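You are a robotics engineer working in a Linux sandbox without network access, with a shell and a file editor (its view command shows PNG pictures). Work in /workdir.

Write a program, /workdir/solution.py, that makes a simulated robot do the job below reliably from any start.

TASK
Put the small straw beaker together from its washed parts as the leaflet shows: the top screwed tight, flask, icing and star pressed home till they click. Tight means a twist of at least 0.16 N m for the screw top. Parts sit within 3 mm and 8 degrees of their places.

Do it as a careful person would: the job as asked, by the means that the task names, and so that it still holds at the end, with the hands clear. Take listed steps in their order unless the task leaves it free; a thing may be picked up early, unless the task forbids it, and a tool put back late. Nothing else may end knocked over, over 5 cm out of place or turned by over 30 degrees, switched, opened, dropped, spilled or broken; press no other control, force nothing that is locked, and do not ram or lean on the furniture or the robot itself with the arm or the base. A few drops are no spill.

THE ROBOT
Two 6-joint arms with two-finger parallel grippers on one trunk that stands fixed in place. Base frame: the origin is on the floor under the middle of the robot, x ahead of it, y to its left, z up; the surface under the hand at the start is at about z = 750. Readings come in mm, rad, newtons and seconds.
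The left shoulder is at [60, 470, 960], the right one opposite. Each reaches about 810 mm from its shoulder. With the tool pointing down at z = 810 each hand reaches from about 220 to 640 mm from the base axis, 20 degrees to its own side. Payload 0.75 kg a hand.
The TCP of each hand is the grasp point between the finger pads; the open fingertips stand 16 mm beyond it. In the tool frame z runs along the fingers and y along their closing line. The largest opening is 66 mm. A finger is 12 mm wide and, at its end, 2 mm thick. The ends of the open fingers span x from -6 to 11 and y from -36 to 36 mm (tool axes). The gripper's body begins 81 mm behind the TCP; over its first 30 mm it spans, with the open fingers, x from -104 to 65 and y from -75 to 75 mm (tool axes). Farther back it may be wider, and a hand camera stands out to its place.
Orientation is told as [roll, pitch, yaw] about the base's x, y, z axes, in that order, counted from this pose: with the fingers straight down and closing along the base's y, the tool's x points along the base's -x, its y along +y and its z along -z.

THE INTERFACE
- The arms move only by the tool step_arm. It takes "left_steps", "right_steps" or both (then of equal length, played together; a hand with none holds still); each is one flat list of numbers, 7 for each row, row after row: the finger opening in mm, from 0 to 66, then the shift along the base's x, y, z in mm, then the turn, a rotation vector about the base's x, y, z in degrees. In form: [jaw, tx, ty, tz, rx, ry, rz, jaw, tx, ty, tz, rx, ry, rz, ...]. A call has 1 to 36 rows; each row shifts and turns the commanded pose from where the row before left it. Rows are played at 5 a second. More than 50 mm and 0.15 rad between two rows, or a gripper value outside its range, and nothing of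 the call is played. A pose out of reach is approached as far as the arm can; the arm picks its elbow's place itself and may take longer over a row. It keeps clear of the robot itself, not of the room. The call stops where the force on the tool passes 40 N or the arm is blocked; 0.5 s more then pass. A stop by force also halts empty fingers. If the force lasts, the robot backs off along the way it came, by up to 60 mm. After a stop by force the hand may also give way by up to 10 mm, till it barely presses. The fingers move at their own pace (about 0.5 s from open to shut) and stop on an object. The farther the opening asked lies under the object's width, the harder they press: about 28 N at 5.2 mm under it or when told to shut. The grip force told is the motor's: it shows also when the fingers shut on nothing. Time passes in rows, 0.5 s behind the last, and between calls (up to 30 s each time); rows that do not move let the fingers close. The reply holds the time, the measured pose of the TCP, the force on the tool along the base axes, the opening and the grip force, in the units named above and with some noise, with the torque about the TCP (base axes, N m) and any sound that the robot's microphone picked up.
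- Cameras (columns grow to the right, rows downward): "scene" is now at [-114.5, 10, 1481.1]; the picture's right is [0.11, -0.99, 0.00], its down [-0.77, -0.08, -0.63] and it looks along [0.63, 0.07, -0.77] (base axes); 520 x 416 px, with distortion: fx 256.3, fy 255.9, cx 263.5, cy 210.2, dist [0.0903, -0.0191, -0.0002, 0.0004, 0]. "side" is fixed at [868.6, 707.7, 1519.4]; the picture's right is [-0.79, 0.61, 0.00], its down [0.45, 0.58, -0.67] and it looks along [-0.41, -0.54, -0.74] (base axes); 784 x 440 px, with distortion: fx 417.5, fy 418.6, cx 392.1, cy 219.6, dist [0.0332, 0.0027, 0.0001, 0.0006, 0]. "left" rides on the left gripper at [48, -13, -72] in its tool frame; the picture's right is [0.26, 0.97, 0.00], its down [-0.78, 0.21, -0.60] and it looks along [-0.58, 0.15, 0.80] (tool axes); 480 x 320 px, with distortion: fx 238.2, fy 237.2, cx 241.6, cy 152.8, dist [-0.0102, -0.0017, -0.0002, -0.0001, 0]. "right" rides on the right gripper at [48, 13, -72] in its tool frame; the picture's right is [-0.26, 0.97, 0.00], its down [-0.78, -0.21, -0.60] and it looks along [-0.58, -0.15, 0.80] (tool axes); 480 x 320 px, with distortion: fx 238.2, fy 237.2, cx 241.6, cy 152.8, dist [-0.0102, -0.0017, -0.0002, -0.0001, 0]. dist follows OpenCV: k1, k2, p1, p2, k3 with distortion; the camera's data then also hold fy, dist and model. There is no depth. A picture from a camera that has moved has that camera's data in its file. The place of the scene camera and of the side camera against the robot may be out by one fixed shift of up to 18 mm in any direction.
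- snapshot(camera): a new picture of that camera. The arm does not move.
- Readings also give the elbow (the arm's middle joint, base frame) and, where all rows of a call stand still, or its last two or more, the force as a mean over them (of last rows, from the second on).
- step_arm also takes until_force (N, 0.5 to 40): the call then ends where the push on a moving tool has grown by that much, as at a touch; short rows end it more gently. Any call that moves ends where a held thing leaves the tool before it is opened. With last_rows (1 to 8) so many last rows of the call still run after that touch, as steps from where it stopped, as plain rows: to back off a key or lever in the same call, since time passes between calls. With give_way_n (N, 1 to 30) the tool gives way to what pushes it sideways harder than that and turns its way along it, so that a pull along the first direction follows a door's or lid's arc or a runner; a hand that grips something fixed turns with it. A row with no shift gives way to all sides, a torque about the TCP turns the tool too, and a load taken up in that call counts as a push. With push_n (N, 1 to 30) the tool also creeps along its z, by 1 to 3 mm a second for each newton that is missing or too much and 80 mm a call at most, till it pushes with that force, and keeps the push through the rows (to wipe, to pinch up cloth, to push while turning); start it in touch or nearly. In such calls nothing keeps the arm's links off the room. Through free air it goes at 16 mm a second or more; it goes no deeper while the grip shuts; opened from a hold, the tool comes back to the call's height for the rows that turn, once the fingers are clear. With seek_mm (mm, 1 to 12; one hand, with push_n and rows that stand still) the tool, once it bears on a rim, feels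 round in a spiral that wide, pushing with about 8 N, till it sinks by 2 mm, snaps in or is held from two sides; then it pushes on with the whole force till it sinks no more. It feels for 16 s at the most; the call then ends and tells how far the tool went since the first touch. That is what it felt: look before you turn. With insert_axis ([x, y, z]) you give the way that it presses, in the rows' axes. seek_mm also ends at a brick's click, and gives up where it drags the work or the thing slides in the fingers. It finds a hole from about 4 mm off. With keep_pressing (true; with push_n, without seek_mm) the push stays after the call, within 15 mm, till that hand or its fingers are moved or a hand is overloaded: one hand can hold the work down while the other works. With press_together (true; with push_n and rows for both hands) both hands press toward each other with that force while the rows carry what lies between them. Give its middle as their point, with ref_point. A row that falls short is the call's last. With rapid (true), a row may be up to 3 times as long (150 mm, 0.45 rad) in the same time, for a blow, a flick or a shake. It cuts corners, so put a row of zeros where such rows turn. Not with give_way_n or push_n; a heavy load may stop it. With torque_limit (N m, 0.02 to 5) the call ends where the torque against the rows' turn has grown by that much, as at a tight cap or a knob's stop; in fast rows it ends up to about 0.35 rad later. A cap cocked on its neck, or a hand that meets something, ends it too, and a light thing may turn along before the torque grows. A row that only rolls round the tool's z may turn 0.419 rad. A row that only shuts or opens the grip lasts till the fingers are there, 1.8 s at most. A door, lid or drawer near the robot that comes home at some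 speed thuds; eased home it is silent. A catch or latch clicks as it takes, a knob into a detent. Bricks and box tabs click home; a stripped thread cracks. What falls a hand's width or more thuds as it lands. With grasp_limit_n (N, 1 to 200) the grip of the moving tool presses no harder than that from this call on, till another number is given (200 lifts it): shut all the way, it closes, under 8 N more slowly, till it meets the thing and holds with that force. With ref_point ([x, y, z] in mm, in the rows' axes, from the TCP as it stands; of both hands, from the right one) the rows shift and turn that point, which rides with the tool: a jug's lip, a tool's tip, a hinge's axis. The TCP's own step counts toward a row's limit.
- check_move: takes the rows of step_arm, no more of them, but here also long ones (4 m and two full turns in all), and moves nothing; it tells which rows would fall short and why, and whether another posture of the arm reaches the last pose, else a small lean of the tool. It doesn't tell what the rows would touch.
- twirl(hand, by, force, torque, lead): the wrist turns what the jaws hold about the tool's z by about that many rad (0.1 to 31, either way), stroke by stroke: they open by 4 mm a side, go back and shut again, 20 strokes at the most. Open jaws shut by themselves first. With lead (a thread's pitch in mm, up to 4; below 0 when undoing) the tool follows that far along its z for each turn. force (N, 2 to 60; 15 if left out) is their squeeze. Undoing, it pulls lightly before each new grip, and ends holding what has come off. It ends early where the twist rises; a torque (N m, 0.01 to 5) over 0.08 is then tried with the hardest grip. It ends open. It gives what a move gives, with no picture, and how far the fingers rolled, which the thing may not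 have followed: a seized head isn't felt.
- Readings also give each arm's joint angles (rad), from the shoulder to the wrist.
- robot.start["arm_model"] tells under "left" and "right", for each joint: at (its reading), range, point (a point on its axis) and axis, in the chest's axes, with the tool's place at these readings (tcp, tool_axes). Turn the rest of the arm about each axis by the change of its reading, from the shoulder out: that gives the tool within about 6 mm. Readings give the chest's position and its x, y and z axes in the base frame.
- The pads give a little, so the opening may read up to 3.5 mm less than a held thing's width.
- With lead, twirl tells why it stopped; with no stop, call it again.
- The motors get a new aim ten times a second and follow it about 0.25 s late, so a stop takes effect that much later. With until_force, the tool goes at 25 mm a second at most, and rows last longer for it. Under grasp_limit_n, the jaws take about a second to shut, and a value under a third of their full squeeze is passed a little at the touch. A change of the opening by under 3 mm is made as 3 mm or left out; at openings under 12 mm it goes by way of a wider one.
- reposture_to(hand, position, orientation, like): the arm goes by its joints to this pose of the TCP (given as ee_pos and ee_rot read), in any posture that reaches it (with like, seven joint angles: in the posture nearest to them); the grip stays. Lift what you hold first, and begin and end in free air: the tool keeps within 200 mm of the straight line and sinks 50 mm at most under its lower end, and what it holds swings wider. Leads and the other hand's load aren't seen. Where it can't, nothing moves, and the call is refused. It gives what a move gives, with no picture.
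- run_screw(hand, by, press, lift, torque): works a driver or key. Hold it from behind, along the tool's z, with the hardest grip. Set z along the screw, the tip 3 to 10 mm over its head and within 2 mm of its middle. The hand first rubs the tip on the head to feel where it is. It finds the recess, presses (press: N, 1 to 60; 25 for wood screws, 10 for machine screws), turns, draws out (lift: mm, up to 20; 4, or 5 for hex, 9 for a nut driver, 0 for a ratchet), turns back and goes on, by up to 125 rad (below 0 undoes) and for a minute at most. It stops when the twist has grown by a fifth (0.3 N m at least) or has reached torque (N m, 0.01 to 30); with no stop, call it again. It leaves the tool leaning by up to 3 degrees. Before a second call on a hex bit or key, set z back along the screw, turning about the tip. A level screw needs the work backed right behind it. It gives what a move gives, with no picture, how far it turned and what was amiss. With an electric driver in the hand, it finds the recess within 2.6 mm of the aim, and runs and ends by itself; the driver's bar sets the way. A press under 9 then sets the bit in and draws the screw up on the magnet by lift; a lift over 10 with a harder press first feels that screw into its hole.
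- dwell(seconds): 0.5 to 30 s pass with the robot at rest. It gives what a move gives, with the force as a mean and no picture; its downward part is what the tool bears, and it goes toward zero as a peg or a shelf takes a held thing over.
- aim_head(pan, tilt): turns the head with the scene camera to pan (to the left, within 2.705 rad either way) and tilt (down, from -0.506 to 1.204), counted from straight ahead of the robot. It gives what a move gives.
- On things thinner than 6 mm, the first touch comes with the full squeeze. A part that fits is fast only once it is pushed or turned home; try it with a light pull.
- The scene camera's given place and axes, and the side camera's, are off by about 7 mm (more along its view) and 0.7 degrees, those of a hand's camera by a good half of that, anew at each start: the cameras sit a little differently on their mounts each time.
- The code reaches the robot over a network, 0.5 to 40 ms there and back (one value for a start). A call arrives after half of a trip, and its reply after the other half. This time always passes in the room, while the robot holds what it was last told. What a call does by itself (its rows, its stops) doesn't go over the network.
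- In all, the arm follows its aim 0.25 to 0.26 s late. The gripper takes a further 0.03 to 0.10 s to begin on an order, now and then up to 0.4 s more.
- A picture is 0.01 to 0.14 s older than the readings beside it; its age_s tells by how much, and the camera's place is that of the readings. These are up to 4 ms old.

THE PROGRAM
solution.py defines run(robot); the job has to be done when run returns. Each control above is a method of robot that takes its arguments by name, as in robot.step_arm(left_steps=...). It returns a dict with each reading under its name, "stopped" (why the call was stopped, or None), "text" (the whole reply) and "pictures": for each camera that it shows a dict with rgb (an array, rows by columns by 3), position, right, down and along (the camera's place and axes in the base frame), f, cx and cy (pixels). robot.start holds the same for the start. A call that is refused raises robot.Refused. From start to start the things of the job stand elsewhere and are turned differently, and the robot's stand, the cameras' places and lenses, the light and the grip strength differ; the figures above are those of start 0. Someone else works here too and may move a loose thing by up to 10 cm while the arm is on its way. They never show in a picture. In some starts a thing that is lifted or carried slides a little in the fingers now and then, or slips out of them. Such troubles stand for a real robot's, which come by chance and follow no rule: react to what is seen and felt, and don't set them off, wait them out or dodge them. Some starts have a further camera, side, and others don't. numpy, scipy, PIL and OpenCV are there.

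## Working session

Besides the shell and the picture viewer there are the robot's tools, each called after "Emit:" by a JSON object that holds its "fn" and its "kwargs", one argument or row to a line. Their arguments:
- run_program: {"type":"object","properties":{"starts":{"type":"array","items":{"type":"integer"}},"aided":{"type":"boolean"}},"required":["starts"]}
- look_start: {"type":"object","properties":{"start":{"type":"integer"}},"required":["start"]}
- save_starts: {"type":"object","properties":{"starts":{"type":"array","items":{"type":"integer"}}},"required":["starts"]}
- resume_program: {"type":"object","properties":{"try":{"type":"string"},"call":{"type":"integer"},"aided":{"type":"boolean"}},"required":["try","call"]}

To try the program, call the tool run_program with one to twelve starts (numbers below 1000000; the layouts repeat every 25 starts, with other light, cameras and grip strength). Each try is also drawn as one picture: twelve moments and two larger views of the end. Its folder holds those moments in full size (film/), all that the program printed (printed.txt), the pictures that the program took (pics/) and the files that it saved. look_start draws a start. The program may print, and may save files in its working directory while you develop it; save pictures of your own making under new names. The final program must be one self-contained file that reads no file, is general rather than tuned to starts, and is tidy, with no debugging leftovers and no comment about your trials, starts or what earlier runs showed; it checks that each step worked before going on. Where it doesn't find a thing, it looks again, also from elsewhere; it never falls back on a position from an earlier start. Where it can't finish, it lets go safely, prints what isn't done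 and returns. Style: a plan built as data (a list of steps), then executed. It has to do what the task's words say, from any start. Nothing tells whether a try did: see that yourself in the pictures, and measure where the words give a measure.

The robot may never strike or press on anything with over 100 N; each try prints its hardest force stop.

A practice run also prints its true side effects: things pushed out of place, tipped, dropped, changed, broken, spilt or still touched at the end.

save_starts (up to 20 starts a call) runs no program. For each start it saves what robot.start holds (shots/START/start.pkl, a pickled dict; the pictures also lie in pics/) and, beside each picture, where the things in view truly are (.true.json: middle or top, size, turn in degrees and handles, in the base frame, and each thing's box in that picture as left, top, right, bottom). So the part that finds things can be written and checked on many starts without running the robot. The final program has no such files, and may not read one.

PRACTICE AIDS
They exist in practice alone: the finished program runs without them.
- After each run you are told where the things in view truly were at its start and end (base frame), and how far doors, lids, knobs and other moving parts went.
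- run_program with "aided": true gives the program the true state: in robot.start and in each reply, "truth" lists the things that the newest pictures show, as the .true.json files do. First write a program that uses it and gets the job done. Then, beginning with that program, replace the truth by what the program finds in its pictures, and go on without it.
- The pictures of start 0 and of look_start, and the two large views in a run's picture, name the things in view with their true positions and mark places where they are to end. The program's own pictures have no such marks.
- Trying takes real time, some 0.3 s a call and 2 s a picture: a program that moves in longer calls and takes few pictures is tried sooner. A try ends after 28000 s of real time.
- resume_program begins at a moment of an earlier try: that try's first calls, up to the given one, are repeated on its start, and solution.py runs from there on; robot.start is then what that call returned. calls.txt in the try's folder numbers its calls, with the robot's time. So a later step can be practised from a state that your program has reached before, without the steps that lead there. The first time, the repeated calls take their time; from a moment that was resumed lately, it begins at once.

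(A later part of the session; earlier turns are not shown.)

View /workdir/view/a.png

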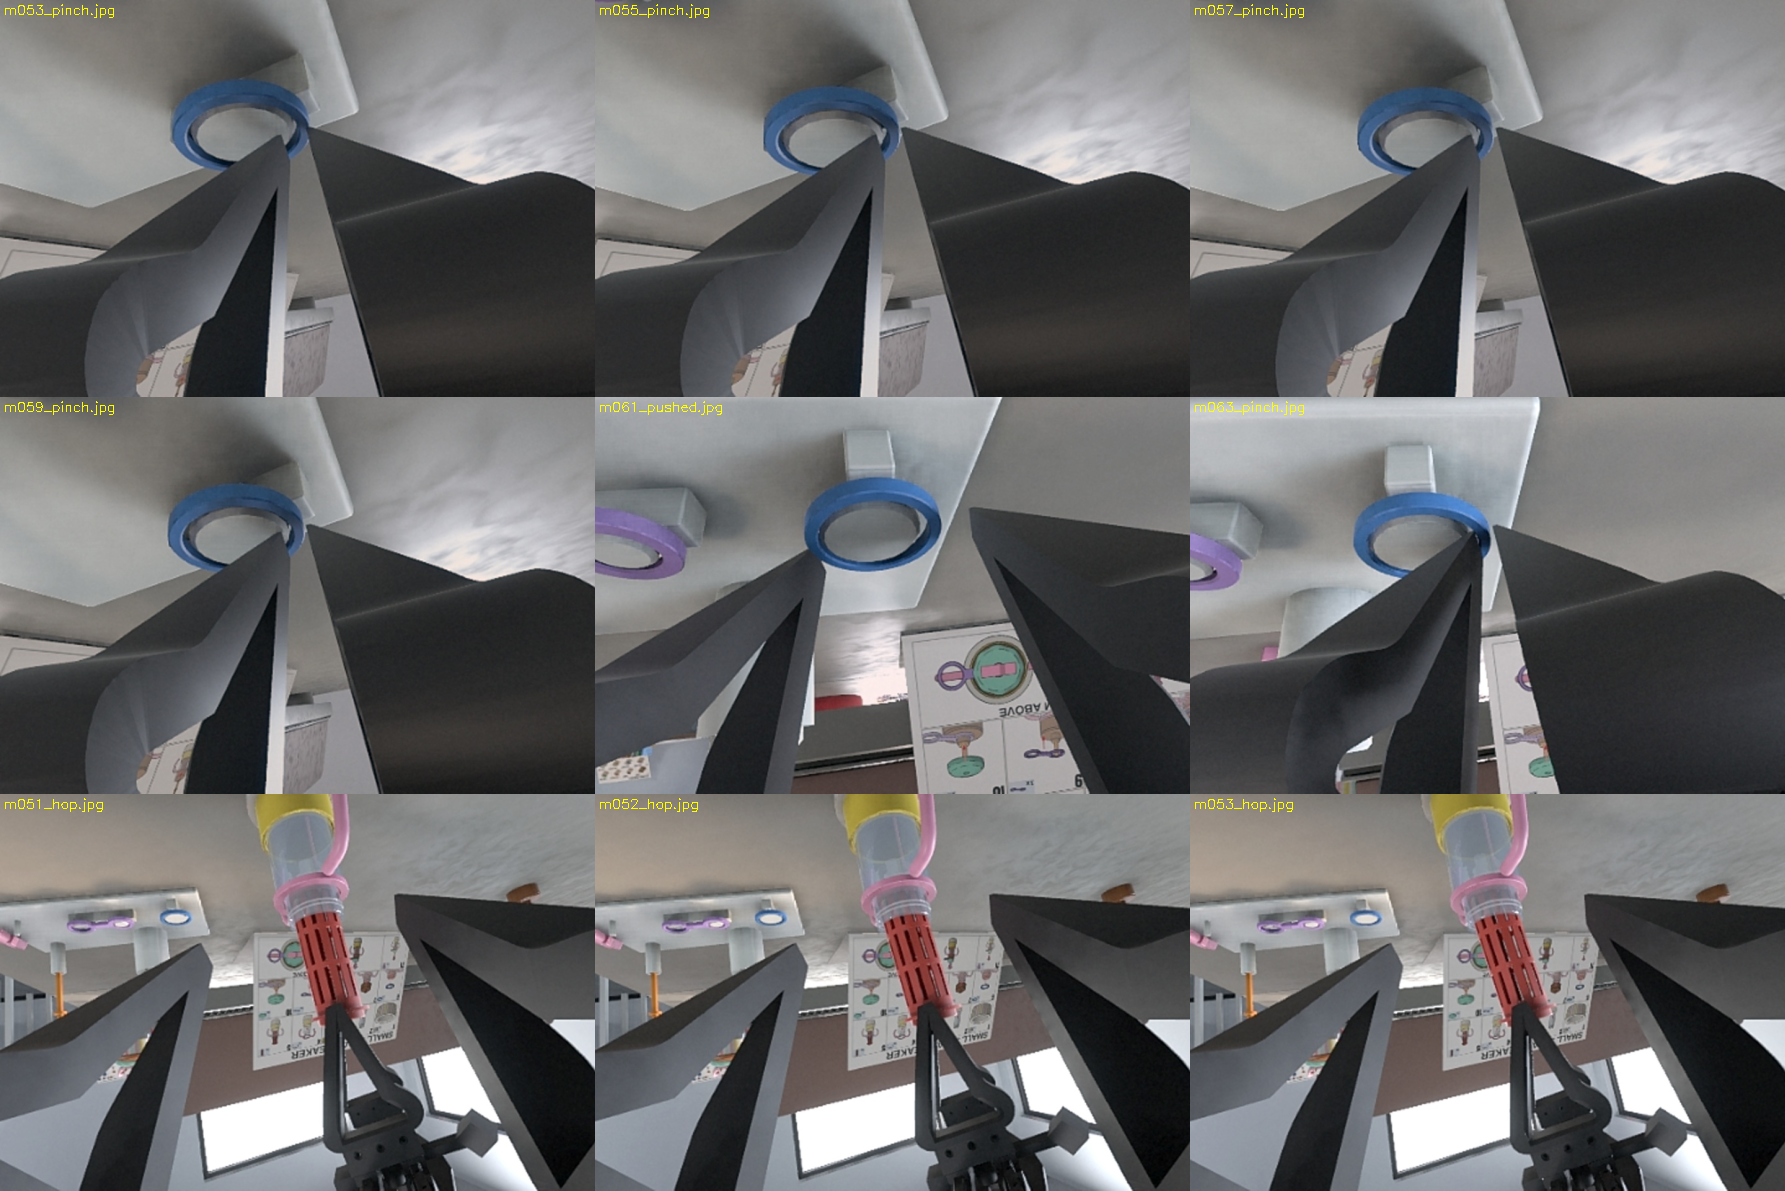

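```bash
cd /workdir && wc -l src/*.py && sed -n 1,700p src/g_job.py
```

```text
   190 src/a_geom.py
   170 src/b_parts.py
   336 src/c_vision.py
   239 src/d_find.py
   357 src/e_motion.py
   129 src/f_grasp.py
   903 src/g_job.py
  2324 total


# ---------------------------------------------------------------- the plan


@dataclass
class Step:
    """A part goes down onto another one, or onto the table.

    gate is its height over that one where the two meet, within how well it has to be aimed there, seat
    where it ends, slides how far over the seat the fingers leave it. It has to point along the in_line parts.
    """
    part: str
    onto: str = None
    gate: float = 0.0
    within: float = 0.45
    seat: float = 0.0
    slides: float = 0.0
    finish: str = None
    in_line: tuple = ()


@dataclass
class Alignment:
    """A part that is free to swing round the beaker's axis is checked against others, and brought in line with them."""
    part: str
    in_line: tuple


PLAN = [
    Step("boot"),
    Step("flask", "boot", gate=35.3, within=0.8, seat=5, finish="click"),
    Step("band", "flask", gate=108, seat=30.3, slides=70),
    Step("collar", "flask", gate=133, seat=109.5),
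    Step("sieve", "flask", gate=134, within=0.6, seat=38.8, slides=13),
    Step("seal", "sieve", gate=101, seat=97.6, slides=2, finish="square"),
    Step("top", "seal", gate=4.8, within=0.6, seat=-18.4, slides=6, finish="screw"),
    Step("straw", "top", gate=39, seat=-67.5),
    Step("loop", "top", gate=39, seat=27.4, in_line=("collar",)),
    Step("icing", "straw", gate=125, seat=100, finish="click"),
    Step("star", "straw", gate=139, seat=119, finish="click", in_line=("loop",)),
    Alignment("loop", ("star",)),
    Alignment("collar", ("loop", "star")),
]
ATTEMPTS = 7


# ---------------------------------------------------------------- the table and what is on it

SURVEY = {  # x, y, z of the hand, and the heading and lean of its fingers in degrees
    "left": [(360, 140, 980, -60, 30), (240, 220, 1020, -20, 0), (470, 220, 980, 40, 30), (510, 300, 1020, 60, 0),
             (510, 540, 1020, -60, 0), (240, 620, 1020, -20, 0)],
    "right": [(280, -60, 1020, 80, 0), (440, -140, 1020, -40, 0), (480, -140, 980, 40, 30), (510, -300, 1020, 60, 0),
              (240, -460, 980, 80, 30), (300, -360, 990, -10, 15)]}
STANDING = (6, 6, 1.0, 0.7 * DEG, 0.7 * DEG, 0.1 * DEG)
SEATED = (0.6, 0.6, 0.4, 0.2 * DEG, 0.2 * DEG, 4 * DEG)
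FRESH = (3, 3, 4, 3 * DEG, 3 * DEG, 6 * DEG)
LESS_SURE = (7, 7, 7, 3, 3, 3)


def around(point, radius):
    return np.maximum(point[:2] - radius, WHOLE_TABLE[0]), np.minimum(point[:2] + radius, WHOLE_TABLE[1])


def steadied(body, before):
    """The body's pose; a round one is spun back about its axis to how it was taken to lie before."""
    pose = body.pose
    if body.part.symmetry:
        return pose
    return frame(pose[:3, 3], swing(before[:3, 2], pose[:3, 2]) @ before[:3, :3])


class Bench:
    """Knows where the things are, looks at them and gets the arms about between them."""

    def __init__(self, robot):
        self.rig = Rig(robot)
        self.arms = list(self.rig.arms.values())
        self.things, self.last_seen, self.built = {}, {}, {}
        self.rounds = itertools.count()

    def other(self, arm):
        return self.rig.arms[OTHER[arm.hand]]

    def free_arms(self):
        return [arm for arm in self.arms if arm.held is None and not arm.steadying]

    def clouds(self, *without):
        return [apply(body.pose, body.part.cloud) for name, body in self.things.items() if name not in without]

    def lose(self, name):
        self.last_seen[name] = self.things.pop(name).pose

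    def park(self, arm):
        self.travel(arm, PARKED[arm.hand])

    def make_way(self, arm, *goals):
        """Parks the other arm if it is near any of the arm's goals."""
        other = self.other(arm)
        room = Room([other.cloud()])
        if other in self.free_arms() and min(room.gap(arm, goal, OPEN, arm.load) for goal in goals) < 18:
            self.park(other)

    def travel(self, arm, goal):
        if strain(goal) == np.inf:
            raise Setback(f"the {arm.hand} arm cannot reach there")
        other, parking = self.other(arm), goal is PARKED[arm.hand]
        if not parking:
            self.make_way(arm, goal)
        path = arm.route(goal, Room([*self.clouds(), other.cloud()]))
        if path is None and other in self.free_arms() and not parking:
            self.park(other)
            path = arm.route(goal, Room([*self.clouds(), other.cloud()]))
        if path is None:
            raise Setback(f"the {arm.hand} arm finds no free way")
        arm.follow([joints - sag(joints) for joints in path], pace=40 if arm.held is None else 30, rest=2)

    def look_round(self):
        """Views of the whole table; each further round takes them from somewhat different places."""
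        varied = next(self.rounds)
        views, random = [], np.random.default_rng(varied)
        for arm in self.free_arms():
            arm.jaw = OPEN
            for station in SURVEY[arm.hand]:
                for attempt in range(30):
                    x, y, z, yaw, lean = station + random.normal(size=5) * [40, 40, 15, 35, 8] * (varied + attempt > 0)
                    joints = arm.solve(frame((x, y, z), tool_rotation(yaw * DEG, lean * DEG)))
                    if strain(joints) < np.inf and z > 960 and Room(self.clouds()).gap(arm, joints, OPEN) > 24:
                        self.travel(arm, joints)
                        views.append(self.rig.view(arm.hand))
                        break
        return views

    def look_at(self, arm, point, elevation, distances=(180, 220, 270, 330), keep_clear=()):
        """Two views of a point, from different sides."""
        views, arm.jaw = [], OPEN
        if self.other(arm) in self.free_arms() and np.linalg.norm(self.other(arm).pose[:3, 3] - point) < 220:
            self.park(self.other(arm))
        room = Room([*self.clouds(), self.other(arm).cloud(), *keep_clear])
        for joints in two_vantages(arm, point, room, elevation, distances):
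            self.travel(arm, joints)
            views.append(self.rig.view(arm.hand))
            views[-1].spread *= LESS_SURE
        return views

    def glance(self, arm):
        """A view from each hand as it stands; the given one's is the surer."""
        views = [self.rig.view(each.hand) for each in (arm, self.other(arm))]
        views[1].spread *= LESS_SURE
        return views

    def nearest_free_arm(self, point):
        return min(self.free_arms(), key=lambda arm: np.linalg.norm(SHOULDER[arm.hand] - point))

    def survey(self):
        """Looks over the whole table, finds the things and calibrates the arms on them."""
        for arm in self.arms:
            arm.settle()
        views = []
        for _ in range(3):
            views += self.look_round()
            self.things = find_things(views)
            if len(self.things) == len(PARTS):
                break

    def board_at(self, pose):
        """The board and what lies on it, as they are once it has been moved to that pose."""
        poses = {name: inverse(self.things["board"].pose) @ body.pose for name, body in self.things.items() if name not in self.built}
        return {name: Body(PARTS[name], pose @ own) for name, own in poses.items() if (np.abs(own[:2, 3]) < BOARD_HALF).all()}

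    def follow_board(self, views):
        """Notes where the loose board has got to, if the views show that."""
        board, others = self.things.get("board"), self.things.values()
        still = fitted(views, board.anew(RACKED), others, (5, 3, 2)) if board else 1
        if still > 0.7:
            return
        guesses = [Body(board.part, shifted(board.pose, 12 * way)) for way in (0 * X, X, -X, Y, -Y)]
        guesses += filter(None, [len(views) > 2 and still < 0.3 and locate_board(views)])
        merits = [fitted(views, guess, others) - min(np.linalg.norm(guess.centre - board.centre) / 200, 0.1) for guess in guesses]
        if max(merits) > max(still + 0.06, 0.5):
            self.things.update(self.board_at(guesses[np.argmax(merits)].pose))
            note(f"  board moved from {board.centre.round()} to {self.things['board'].centre.round()} true {DBG['truth'].get('board', {}).get('centre')}")  #dbg

    def identify(self, views, name, area):
        """Looks for a loose or racked part in the views, and notes where it is."""
        self.follow_board(views)
        racked = name in ON_BOARD and "board" in self.things and locate_racked(views, name, self.things)
        body = racked or locate(views, PARTS[name], self.things, area)
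        if body:
            self.things[name] = body
        return body

    def look_for(self, name):
        """Looks for a part round where it was last, and then all over the table; tells whether it was found."""
        views = []
        if name in self.last_seen:
            point = apply(self.last_seen[name], PARTS[name].mesh.centre) * [1, 1, 0] + (TABLE + 20) * Z
            views = self.look_at(self.nearest_free_arm(point), point, 60, (280, 330, 380))
            if views and self.identify(views, name, around(point, 190)):
                return True
        for _ in range(2):
            views += self.look_round()
            if self.identify(views, name, WHOLE_TABLE):
                return True
        return False

    def measure(self, views, bodies):
        matches = refine(views, bodies, [*self.things.values(), *(arm.held for arm in self.arms if arm.held)])
        sketch(self, views, matches, bodies)  #dbg
        return matches

    def measure_beaker(self, views, *fresh):
        """Measures the beaker as a whole, with parts just put on it and whatever the hands hold.

        Gives the share of the outline that was borne out for the beaker and for each of the parts.
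        """
        before = self.things["boot"].pose
        boot = Body(PARTS["boot"], frame(before[:3, 3] * [1, 1, 0] + TABLE * Z), STANDING)
        stand = inverse(frame(before[:3, 3], swing(Z, before[:3, 2])))
        for name in fresh:
            self.things[name] = Body(PARTS[name], stand @ self.things[name].pose, FRESH, base=boot)
        for name, height in self.built.items():
            seat = frame(height * Z, turn(heading(self.things[name].pose[:, 0]) * Z))
            self.things[name] = Body(PARTS[name], seat, SEATED, base=boot)
        self.things["boot"] = boot
        for arm in self.arms:
            arm.held = arm.held and arm.held.anew(HELD)
        beaker = [self.things[name] for name in self.built]
        others = [*(arm.held for arm in self.arms if arm.held), *(self.things[name] for name in fresh)]
        matches = self.measure(views, [*others, *beaker])
        return {"beaker": support(matches, *beaker or others),
                **{body.part.name: support(matches, body) for body in [*beaker, *others]}}

    def trace_beaker(self, views):
        """Searches the views for the beaker within a hand's width of where it stood; tells whether it is there."""
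        before, random = dict(self.things), np.random.default_rng(0)
        foot = before["boot"].pose[:3, 3] * [1, 1, 0] + TABLE * Z
        known = {name: body for name, body in before.items() if name not in self.built}
        known.update({arm.hand: arm.held for arm in self.arms if arm.held})
        terms = []
        for name in [name for name in ("boot", "flask", "band", "collar", "top", "icing") if name in self.built]:
            points = random.permutation(apply(before[name].pose, PARTS[name].sparse) - foot)[:40]
            terms.append(([Evidence(view, PARTS[name], known.values()) for view in views], points, np.ones(len(points))))
        boot = locate(views, PARTS["boot"], known, around(foot, 130)) if len(terms) == 1 else None
        stand = boot.pose if boot else sweep(terms, (*(foot[:2] - 130), -np.pi / 2), (*(foot[:2] + 130), np.pi / 2))
        self.things.update({name: Body(PARTS[name], stand @ frame(-foot) @ before[name].pose) for name in self.built})
        agreed = [self.measure_beaker(views)["beaker"] for _ in range(2)][-1]
        note(f"  traced beaker to {self.things['boot'].pose[:3, 3].round()} from {foot.round()} {agreed:.2f}")  #dbg
        if agreed < 0.5:
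            self.things = before
        return agreed >= 0.5

    def find_beaker(self, views):
        """Looks for a beaker that is not where it was, in these views or else in wider ones, and has the step taken anew."""
        held, point = [arm.held for arm in self.arms], self.things["boot"].pose[:3, 3] + 50 * Z
        found = self.trace_beaker(views)
        for arm in self.free_arms():
            found = found or self.trace_beaker(self.look_at(arm, point, 40, (300, 350, 400)))
        for arm, body in zip(self.arms, held):
            arm.held = body
        raise Setback("the beaker has been moved" if found else "the beaker is not seen standing")

    def look_in_hand(self, arm):
        """Measures how the part sits in the fingers, where it may have swivelled, slid or given way."""
        view, held, pad = self.rig.view(arm.hand), arm.held, arm.hold.grip.pad
        squashes = {held.x[6], 0.08, 0.16, 0.24} if held.part.soft else {0}
        best = (-1, None)
        for swivel, slide in sorted(itertools.product(range(-36, 37, 12), (0, 5, -4)), key=lambda at: abs(at[0]) + 2 * abs(at[1])):
            moved = frame(pad + slide * Z, turn(swivel * DEG * Y)) @ frame(-pad) @ held.pose
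            for squash in squashes:
                guess = Body(held.part, moved, HELD, arm.hand, squash)
                best = max(best, (support(refine([view], [guess], []), guess), guess), key=lambda pair: pair[0])
            if best[0] > 0.75:
                break
        arm.held = best[1].anew(HELD)
        if support(self.measure([view], [arm.held]), arm.held) < 0.3:
            arm.held = held
            if abs(arm.posture.width - arm.hold.grip.width) > 6 or arm.posture.width < 1:
                raise Slip(f"the {held.part.name} is not in the fingers", arm)

    def free_spots(self, name, room, xs, ys):
        """Points on the table with their distances from other things, where that is more than room."""
        spots = np.array([(x, y, TABLE) for x in range(*xs, 10) for y in range(*ys, 10)])
        gaps = cKDTree(Room(self.clouds(name)).points[:, :2]).query(spots[:, :2])[0]
        return spots[gaps > room], gaps[gaps > room]

    def building_spots(self):
        """Free spots that both hands reach, best first, as (cost, point)."""
        spots, gaps = self.free_spots("boot", 46, (300, 460), (-160, 220))
        reaches = np.sort([np.linalg.norm((spots - SHOULDER[hand])[:, :2], axis=1) for hand in HANDS], axis=0)
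        costs = (np.maximum(100 - gaps, 0) / 18) ** 2 + (np.maximum(reaches[1] - 530, 0) / 28) ** 2
        return [(costs[k], spots[k]) for k in np.argsort(costs) if reaches[0, k] < 550]

    def spare_poses(self, part):
        """The ways that a part can be laid down on a free spot to the left, in the middle or to the right."""
< truncated lines 305-445 >
...25:
                    return move, now
            elif not self.look_for(name):
                break
        raise Setback(f"the {step.part} is not found where it was seen")

    def close_on(self, arm, tool, move):
        """Goes the last stretch to a grasp and shuts the fingers."""
        grip, way = move.hold.grip, way_in(tool)
        arm.jaw = move.opening
        arm.glide(backed_off(tool, grip.depth + 14), way, grip.pad, within=0.9)
        if arm.glide(tool, way, grip.pad, within=1.2, pace=6) > 3:
            raise Setback("the fingers met something on their way")
        arm.set_jaw(0, grip.squeeze)
        note(f" shut {arm.posture.width} force {self.rig.reading[arm.hand + '_gripper_force']} at {arm.miss(tool, grip.pad, way)[:2]}")  #dbg
        if not max(0.65 * grip.width - 2, 0.8) < arm.posture.width < grip.width + 6:
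            raise Setback("the fingers missed")

    def widen_gap(self, arm, astride, pad):
        """Pushes the seal against its peg from behind, which doubles the gap on the other side."""
        arm.jaw = 49
        arm.glide(shifted(astride, 9 * Z), -Z, pad, within=1.2)
        arm.glide(astride, -Z, pad, within=1.5, pace=5)
        arm.glide(shifted(astride, 6.6 * astride[:3, 1]), astride[:3, 1], pad, within=1.5, pace=3, feel=3)
        peek(self, arm.hand, 'pushed')  #dbg
        arm.set_jaw(57)
        arm.glide(shifted(arm.pose, 11 * Z), Z, pad, within=3, pace=8)

    def pinch(self, arm, tool, move):
        """Takes the seal by the top of its wall, with the corner of one fingertip inside it."""
        grip, outward, first = move.hold.grip, tool[:3, 1], self.things["seal"].centre
        deep = shifted(tool, -PINCH * Z)
        if "board" in self.things and np.linalg.norm(apply(inverse(self.things["board"].pose @ ON_BOARD["seal"]), first)) < 6:
            self.widen_gap(arm, shifted(deep, -grip.closing * outward), grip.pad)
        arm.jaw = 7
        for aside in (0, 0, -0.7, 0.7):
            arm.glide(shifted(deep, self.things["seal"].centre - first + 7 * Z), -Z, grip.pad, within=1.2)
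            seen = self.things["seal"].anew(LOOSE)
            if support(self.measure([self.rig.view(arm.hand)], [seen]), seen) < 0.4:
                break
            self.things["seal"] = seen
            goal = shifted(deep, seen.centre - first + (aside + (arm.posture.width - 7) / 2) * outward)
            arm.glide(shifted(goal, 4.5 * Z), -Z, grip.pad, within=0.5, pace=2)
            left = arm.glide(goal, -Z, grip.pad, within=0.9, pace=1.5, feel=3.5)
            note(f" pinch attempt {left:.1f} {arm.miss(goal, grip.pad, -Z)[0]:.1f} out {-arm.miss(goal, grip.pad, -Z)[1] @ outward:.1f} w {arm.posture.width}"); peek(self, arm.hand, 'pinch')  #dbg
            if left < 1.2:
                arm.set_jaw(0)
                note(f" pinched {arm.posture.width} at {arm.miss(goal, grip.pad, -Z)[:2]}")  #dbg
                break
            arm.glide(shifted(goal, 9 * Z), Z, grip.pad, within=2, pace=4)
        if not 1 < arm.posture.width < 5:
            raise Setback("the fingers missed")

    def pick(self, step):
        """Takes up the step's part, or one that is in its way; gives the move."""
        move, tool = self.approach(step)
        arm, part = move.arm, move.part
        (self.pinch if part.name == "seal" else self.close_on)(arm, tool, move)
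        arm.held, arm.hold = Body(part, inverse(arm.pose) @ self.things.pop(part.name).pose, HELD, arm.hand), move.hold
        self.lift(arm)
        self.rig.clicks = self.presses = 0
        self.look_in_hand(arm)
        return move

    def lift(self, arm):
        """Raises the held part straight up till it is off whatever it stands on or in."""
        own, others = apply(arm.held_pose, arm.held.part.cloud), Room(self.clouds()).points
        within = cKDTree(own[:, :2]).query(others[:, :2], distance_upper_bound=8)[0] < 8
        height = np.clip(others[within, 2].max(initial=0) - own[:, 2].min() + 9, 14, 130)
        arm.glide(shifted(arm.pose, height * Z), Z, arm.hold.grip.pad, within=4, pace=10, feel=18)
        arm.follow([arm.raised(arm.aim, 30)], pace=15, rest=1)

    def choose_place(self, arm, places, rise):
        hold = Hold(arm.hold.grip, arm.held.pose)
        return best_place(arm, arm.held.part, hold, places, rise, Room(self.clouds()), -2)[1]

    def set_down(self, arm, places=()):
        """Puts what the hand holds on the table: in the best of the places, or else anywhere free."""
        place = self.choose_place(arm, places, 30)
        if place is None:
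            place = self.choose_place(arm, [(0, pose) for pose in self.spare_poses(arm.held.part)], 30)
        if place is None:
            raise Setback(f"the {arm.held.part.name} cannot be laid down as it is held")
        self.travel(arm, arm.solve(shifted(place, 45 * Z) @ inverse(arm.held.pose)))
        self.look_in_hand(arm)
        arm.glide(shifted(place, -1.5 * Z) @ inverse(arm.held.pose), -Z, arm.hold.grip.pad, within=3, pace=12, feel=5)
        self.let_go(arm)

    def let_go(self, arm, slides=0.0):
        """Opens the fingers where the part is and backs away from it."""
        body = Body(arm.held.part, shifted(arm.held_pose, -slides * Z))
        self.things[body.part.name], arm.held = body, None
        extras = (5,) if arm.hold.grip.corner else (5, 8, 14, 24)
        arm.set_jaw(best_opening(arm, arm.joints, arm.hold.grip.width, Room(self.clouds()), extras)[0])
        arm.back_away()

    def line_up(self, arm, step):
        """Measures the held part and the beaker together, from two sides with the free hand's camera."""
        onto = self.things[step.onto].pose
        lowered = arm.cloud() - (arm.held_pose[2, 3] - onto[2, 3] - step.seat - step.slides) * Z
        views = self.look_at(self.other(arm), apply(onto, step.gate * Z) + 8 * Z, 26, keep_clear=[lowered])
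        views.append(self.rig.view(arm.hand))
        before, held = dict(self.things), arm.held
        seen = self.measure_beaker(views)
        if seen["beaker"] < 0.45:
            self.things, arm.held = before, held
            self.find_beaker(views)
        if seen[step.part] < 0.55:
            arm.held = held
            self.look_in_hand(arm)
            seen = self.measure_beaker(views)
        if seen[step.part] < 0.4:
            self.set_down(arm)
            raise Setback(f"the {step.part} could not be made out in the fingers")

    def work_down(self, arm, seated):
        """Lowers a part that is through its gate; where it catches, eases it up and tries a little to the side."""
        foot, aside = arm.held.pose[:3, 3], np.zeros(3)
        for hop in range(HOPS):
            left = arm.glide(shifted(seated, aside - Z), -Z, foot, within=2.5, pace=3.5, feel=3.5)
            note(f" hop attempt {hop}: {left:.1f}")  #dbg
            if left < 6 or hop == HOPS - 1:
                return
            peek(self, self.other(arm).hand, 'hop')  #dbg
            aside, drag = turn(2.4 * hop * Z) @ X, arm.drag
            arm.glide(shifted(seated, aside + (left + 1.5) * Z), Z, foot, within=1.2, pace=2)
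            arm.way, arm.drag = -Z, drag

    def insert(self, arm, step):
        """Brings the held part over the beaker and lowers it to its seat; gives the tool's pose for that."""
        places, rise = self.places(step)
        place = self.choose_place(arm, places, rise)
        if place is None:
            self.set_down(arm, self.stopovers(step.part, places, rise))
            raise Setback(f"the {step.part} sat too badly in the fingers")
        self.travel(arm, arm.solve(shifted(place, (rise + 14) * Z) @ inverse(arm.held.pose)))
        arm.glide(shifted(place, rise * Z) @ inverse(arm.held.pose), -Z, arm.held.pose[:3, 3], within=2)
        for attempt in range(4):
            self.line_up(arm, step)
            places, rise = self.places(step)
            place = min((pose for _, pose in places), key=lambda pose: angle_between(pose[:3, 0], place[:3, 0]))
            if not step.in_line:
                place = frame(place[:3, 3], swing(arm.held_pose[:3, 2], Z) @ arm.held_pose[:3, :3])
            foot, seated = arm.held.pose[:3, 3], place @ inverse(arm.held.pose)
            gate = apply(self.things[step.onto].pose, step.gate * Z)[2]
            if arm.hold.grip.closing:
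                seated = shifted(seated, max(gate + 1.5 - apply(seated, hand_corners(0))[:, 2].min(), 0) * Z)
            travel = max(gate - apply(seated, foot)[2], 0)
            seated = shifted(seated, dbg_offset(step))  #dbg
            arm.glide(shifted(seated, (travel + 3) * Z), -Z, foot, within=step.within, pace=10)
            arm.glide(shifted(seated, max(travel - 4, 0) * Z), -Z, foot, within=0.7 if step.slides else 1.5, pace=2, feel=5)
            left = arm.miss(seated, foot, -Z)[0]
            note(f" {step.part} attempt {attempt}: {left:.1f} of {travel:.1f} left; {arm.miss(seated, foot, -Z)[1].round(1)}")  #dbg
            if left < max(travel - 2.5, 2):
                if travel > 8:
                    self.work_down(arm, seated)
                return seated
            peek(self, self.other(arm).hand, 'in')  #dbg
            arm.glide(shifted(seated, (rise + 10) * Z), Z, foot, within=3, pace=8, feel=20)
            arm.glide(shifted(seated, rise * Z), -Z, foot, within=2)
        self.set_down(arm)
        raise Setback(f"the {step.part} did not go onto the {step.onto}")

    def put_on(self, step):
        """Gets the step's part from wherever it is into its place, and lets go of it."""
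        arm = next((arm for arm in self.arms if arm.held), None)
        if arm and arm.held.part.name != step.part:
            self.set_down(arm)
            raise Setback("another part was still in the hand")
        for _ in range(4):
            if not (arm and arm.held):
                move = self.pick(step)
                arm = move.arm
                if move.stopovers:
                    self.set_down(arm, move.stopovers)
        if arm.held is None:
            raise Setback(f"the {step.part} still lies badly")
        if step.onto is None:
            self.set_down(arm, self.places(step)[0])
            return self.inspect(step, [self.rig.view(arm.hand)])
        seated = self.insert(arm, step)
        if step.finish == "click":
            arm.press(seated, arm.held.pose[:3, 3], 26)
        self.let_go(arm, step.slides if step.finish != "screw" else 0)
        return self.inspect(step, self.glance(arm))

    # ---- checking and finishing

    def out_of_line(self, step):
        """How far the part is turned from each of those that it has to be in line with."""
        own, *others = (heading(self.things[name].pose[:, 0]) for name in (step.part, *step.in_line))
        turned = wrap(own - np.array(others), np.pi)
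        turned = turned - dbg_yaw(step)  #dbg
        return turned

    def misfit(self, step):
        """How far the part is over its seat and off its axis, and by how many degrees it leans and is turned."""
        own = self.things[step.part].pose
        onto = self.things[step.onto].pose if step.onto else frame(own[:3, 3] * [1, 1, 0] + TABLE * Z)
        pose = inverse(onto) @ own
        turned = np.abs(self.out_of_line(step)).max(initial=0)
        return pose[2, 3] - step.seat, np.hypot(*pose[:2, 3]), angle_between(pose[:3, 2], Z) / DEG, turned / DEG

    def threaded(self, step):
        """Whether the part is on the beaker's axis, if perhaps not yet all the way down."""
        if step.part not in self.things:
            return False
        high, off, lean, turned = self.misfit(step)
        if step.onto is None:
            spots, own = self.building_spots(), self.things[step.part].pose[:3, 3]
            return lean < 5 and any(cost < spots[0][0] + 0.5 and np.linalg.norm(spot - own) < 14 for cost, spot in spots)
        leeway = 1.7 if step.finish == "square" else 1
        return -4 < high < step.gate - step.seat + 2 and off < 4 * leeway and lean < 14 * leeway and turned < 30

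    def seated(self, step):
        high, off, lean, _ = self.misfit(step)
        return self.threaded(step) and high < (1.3 if step.finish == "square" else 2.0) and off < 2.6 and lean < 5

    def inspect(self, step, views):
        """Measures where the step's part is on the beaker; looks closer and longer if it is not plainly seated."""
        before = dict(self.things)
        seen = self.measure_beaker(views, step.part)
        note(f"misfit {step.part} {np.round(self.misfit(step), 1)} support {seen[step.part]:.2f}")  #dbg
        unscrewed = step.finish == "screw" and not self.tight
        if seen[step.part] < 0.55 or not (self.threaded(step) if unscrewed else self.seated(step)):
            self.things = before
            self.lose(step.part)
            if not self.find_on_beaker(step):
                raise Setback(f"the {step.part} is not seen on the beaker")

    def find_on_beaker(self, step):
        """Looks for a part at all heights over its seat; tells whether it was found."""
        before, part, tried = self.things, PARTS[step.part], []
        last = self.last_seen.get(step.part, np.eye(4))
        seat = frame(apply(before[step.onto].pose, step.seat * Z) if step.onto else last[:3, 3], turn(heading(last[:, 0]) * Z))
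        heights = np.arange(0, step.gate - step.seat + 6, 8)
        point = apply(seat, part.mesh.vertices[:, 2].max() * Z)
        views = self.look_at(self.nearest_free_arm(point), point, 26, keep_clear=[apply(seat, part.sparse + high * Z) for high in heights])
        for high in heights:
            self.things = {**before, step.part: Body(part, shifted(seat, high * Z))}
            seen = self.measure_beaker(views, step.part)
            tried.append((seen[step.part], seen["beaker"], self.things))
            if seen[step.part] > 0.7:
                break
        agreed, standing, things = max(tried, key=lambda entry: entry[0])
        self.things = things; note(f"misfit {step.part} {np.round(self.misfit(step), 1)} closer look {agreed:.2f} {standing:.2f}")  #dbg
        self.things = things if agreed > 0.4 else before
        if step.onto and agreed <= 0.4 and standing < 0.3:
            self.find_beaker(views)
        return agreed > 0.4

    def search(self, step):
        """Finds a lost part again: on the beaker first if it was lost over it, and else on the table first."""
        ways = [lambda: self.look_for(step.part), lambda: step.onto and self.find_on_beaker(step)]
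        if step.onto and np.linalg.norm((self.last_seen.get(step.part, 0) - self.things[step.onto].pose)[:2, 3]) < 30:
            ways.reverse()
        if not any(way() for way in ways):
            raise Setback(f"the {step.part} is nowhere to be seen")

    def press_home(self, step):
        """Presses the part down with the fingertips, set on it either side of its axis."""
        body = self.things[step.part]
        crown = body.part.crown
        move = best_grasp(self.arms, body, [crown], self.clouds(step.part))
        if move is None:
```

```bash
cd /workdir && sed -n 300,450p src/g_job.py
```

```text
                for cost in costs if len(cost) for tilt in part.rests for yaw in range(0, 360, 30)]


# ---------------------------------------------------------------- handling the parts

HOVER = 16.0
PINCH = 4.7
HOPS = 4
TWIRL_HEIGHT = 28.0
STEADYING = [Grip(height, 52, 12, 40) for height in (80, 86)]
AWKWARD = 14.0
BOARD_DRAW = 30.0
IN_LINE, LONGEST_SWING = 4.5 * DEG, 14 * DEG


class Job(Bench):
    """Carries out the steps of the plan."""

    def __init__(self, robot):
        super().__init__(robot)
        self.tight, self.presses, self.board_drawn, self.setback = False, 0, False, None

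    def places(self, step):
        """The poses that the step's part may end in, with their costs, and how high it has to come in."""
        if step.onto is None:
            return [(cost, frame(spot, turn(yaw * DEG * Z))) for cost, spot in self.building_spots()[:3]
                    for yaw in range(0, 360, 20)], 40
        onto = self.things[step.onto].pose
        seat = apply(onto, step.gate * Z) + (step.seat + step.slides - step.gate) * Z
        peak = max(apply(self.things[name].pose, PARTS[name].mesh.vertices)[:, 2].max() for name in self.built)
        if step.part == "collar":
            yaws = [(abs(off) / 8, (line + off) * DEG) for line in (0, 180) for off in (0, -15, 15, -30, 30)]
        elif step.in_line:
            yaws = [(0, heading(self.things[step.in_line[0]].pose[:, 0]) + flip) for flip in (0, np.pi)]
            yaws = [(0, yaw + dbg_yaw(step)) for _, yaw in yaws]  #dbg
        else:
            yaws = [(0, yaw * DEG) for yaw in range(0, 360, 10)]
        return [(cost, frame(seat, turn(yaw * Z))) for cost, yaw in yaws], peak - seat[2] + HOVER

    def stopovers(self, name, places=None, rise=0):
        """Poses on the table from which a part can be taken again, to one of the places if given, with what that costs."""
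        part, others = PARTS[name], self.clouds(name)
        placing = placer(part, places, rise, others) if places else lambda arm, hold: (0, None)
        moves = [(best_grasp(self.arms, Body(part, pose), part.grips, others, placing), pose) for pose in self.spare_poses(part)]
        return [(move.cost, pose) for move, pose in moves if move]

    def shift(self, name, stopovers, *without, brushing=0.0):
        """The best grasp that takes a part to one of the stopovers, or None; brushing counts the things that much less tall."""
        body = self.things[name]
        others = [cloud - brushing * (cloud - TABLE) * Z for cloud in self.clouds(name, *without)]
        grips = [*body.part.grips, *body.part.shifting]
        move = best_grasp(self.arms, body, grips, others, placer(body.part, stopovers, 30, others), upright=0)
        return move and replace(move, stopovers=stopovers)

    def draw_board_aside(self, step, stopovers):
        """Once in the job, slides the board a little by its post if that lets a hand at the step's part; tells whether it did."""
        if "board" not in self.things or self.board_drawn:
            return False
        before, board = dict(self.things), self.things["board"]
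        move = best_grasp(self.arms, board, board.part.shifting, self.clouds("board"), upright=0)
        for angle in (180, 135, 225, 90, 270, 0) if move else ():
            way = turn(angle * DEG * Z) @ X
            moved = self.board_at(shifted(board.pose, BOARD_DRAW * way))
            self.things.update(moved)
            cloud = apply(moved["board"].pose, board.part.cloud)
            helps = Room(self.clouds(*moved)).tree.query(cloud)[0].min() > 8 and self.shift(step.part, stopovers)
            self.things.update(before)
            if helps:
                break
        else:
            return False
        arm, self.board_drawn = move.arm, True
        note(f"pick board {arm.hand} cost {move.cost:.1f} lean {move.hold.lean} way {way.round(1)}")  #dbg
        arm.jaw = OPEN
        self.travel(arm, arm.solve(backed_off(board.pose @ inverse(move.hold.pose), 60)))
        self.follow_board([self.rig.view(arm.hand)])
        self.close_on(arm, self.things["board"].pose @ inverse(move.hold.pose), move)
        held = inverse(arm.pose) @ self.things["board"].pose
        arm.glide(shifted(arm.pose, BOARD_DRAW * way), way, move.hold.grip.pad, within=3, pace=6, feel=15)
        self.things.update(self.board_at(shifted(self.things["board"].pose, (arm.pose @ held - self.things["board"].pose)[:3, 3] * [1, 1, 0])))
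        arm.set_jaw(OPEN)
        arm.back_away()
        self.follow_board(self.glance(arm))
        return True

    def choose_move(self, step):
        """The grasp for the step's part: straight to its place or, failing a good one, to a better lie on the table.

        If there is neither, a part or the board is got out of its way, or at last a grasp with less room to spare is taken.
        """
        body, others = self.things[step.part], self.clouds(step.part)
        places, rise = self.places(step)
        move = best_grasp(self.arms, body, body.part.grips, others, placer(body.part, places, rise, others))
        if move and move.cost < AWKWARD:
            return move
        stopovers = self.stopovers(step.part, places, rise)
        detour = self.shift(step.part, stopovers)
        if detour or move:
            return detour if move is None or detour and detour.cost < move.cost - 2 else move
        loose = [name for name, thing in self.things.items() if thing.part.grips and name not in (step.part, *self.built)]
        for name in sorted(loose, key=lambda name: np.linalg.norm(self.things[name].centre - body.centre))[:3]:
            if self.shift(step.part, stopovers, name):
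                away = [(cost, pose) for cost, pose in self.stopovers(name) if np.linalg.norm(pose[:3, 3] - body.centre) > 220]
                move = self.shift(name, away)
                if move:
                    return move
        if self.draw_board_aside(step, stopovers):
            return self.choose_move(step)
        for brushing in (0.08, 0.16):
            move = self.shift(step.part, stopovers, brushing=brushing)
            if move:
                return move
        self.lose(step.part)
        raise Setback(f"no hand can take the {step.part} to its place")

    def approach(self, step):
        """Brings a hand before the part to be taken next and measures it there; gives the move and the pose to shut in."""
        for _ in range(4):
            move = self.choose_move(step)
            arm, name = move.arm, move.part.name
            before = self.things[name].pose
            tool = before @ inverse(move.hold.pose)
            note(f"pick {name} {arm.hand} cost {move.cost:.1f} direct {not move.stopovers} lean {move.hold.lean} open {move.opening} tool z {tool[:3, 2].round(2)} q {np.degrees(arm.solve(tool)).round()}")  #dbg
            self.make_way(arm, arm.solve(tool))
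            arm.jaw = OPEN
            self.travel(arm, arm.solve(backed_off(tool, 60)))
            views = [self.rig.view(arm.hand)]
            self.follow_board(views)
            seen = self.things[name].anew(LOOSE)
            if support(self.measure(views, [seen]), seen) > 0.55:
                self.things[name] = seen
            else:
                self.lose(name)
                seen = self.identify(views, name, around(seen.centre, 130))
            if seen:
                now = steadied(seen, before) @ inverse(move.hold.pose)
                if np.linalg.norm(now[:3, 3] - tool[:3, 3]) < 15 and np.linalg.norm(rotvec_of(now[:3, :3] @ tool[:3, :3].T)) < 0.25:
                    return move, now
            elif not self.look_for(name):
                break
        raise Setback(f"the {step.part} is not found where it was seen")

    def close_on(self, arm, tool, move):
        """Goes the last stretch to a grasp and shuts the fingers."""
        grip, way = move.hold.grip, way_in(tool)
        arm.jaw = move.opening
        arm.glide(backed_off(tool, grip.depth + 14), way, grip.pad, within=0.9)
        if arm.glide(tool, way, grip.pad, within=1.2, pace=6) > 3:
            raise Setback("the fingers met something on their way")
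        arm.set_jaw(0, grip.squeeze)
        note(f" shut {arm.posture.width} force {self.rig.reading[arm.hand + '_gripper_force']} at {arm.miss(tool, grip.pad, way)[:2]}")  #dbg
```

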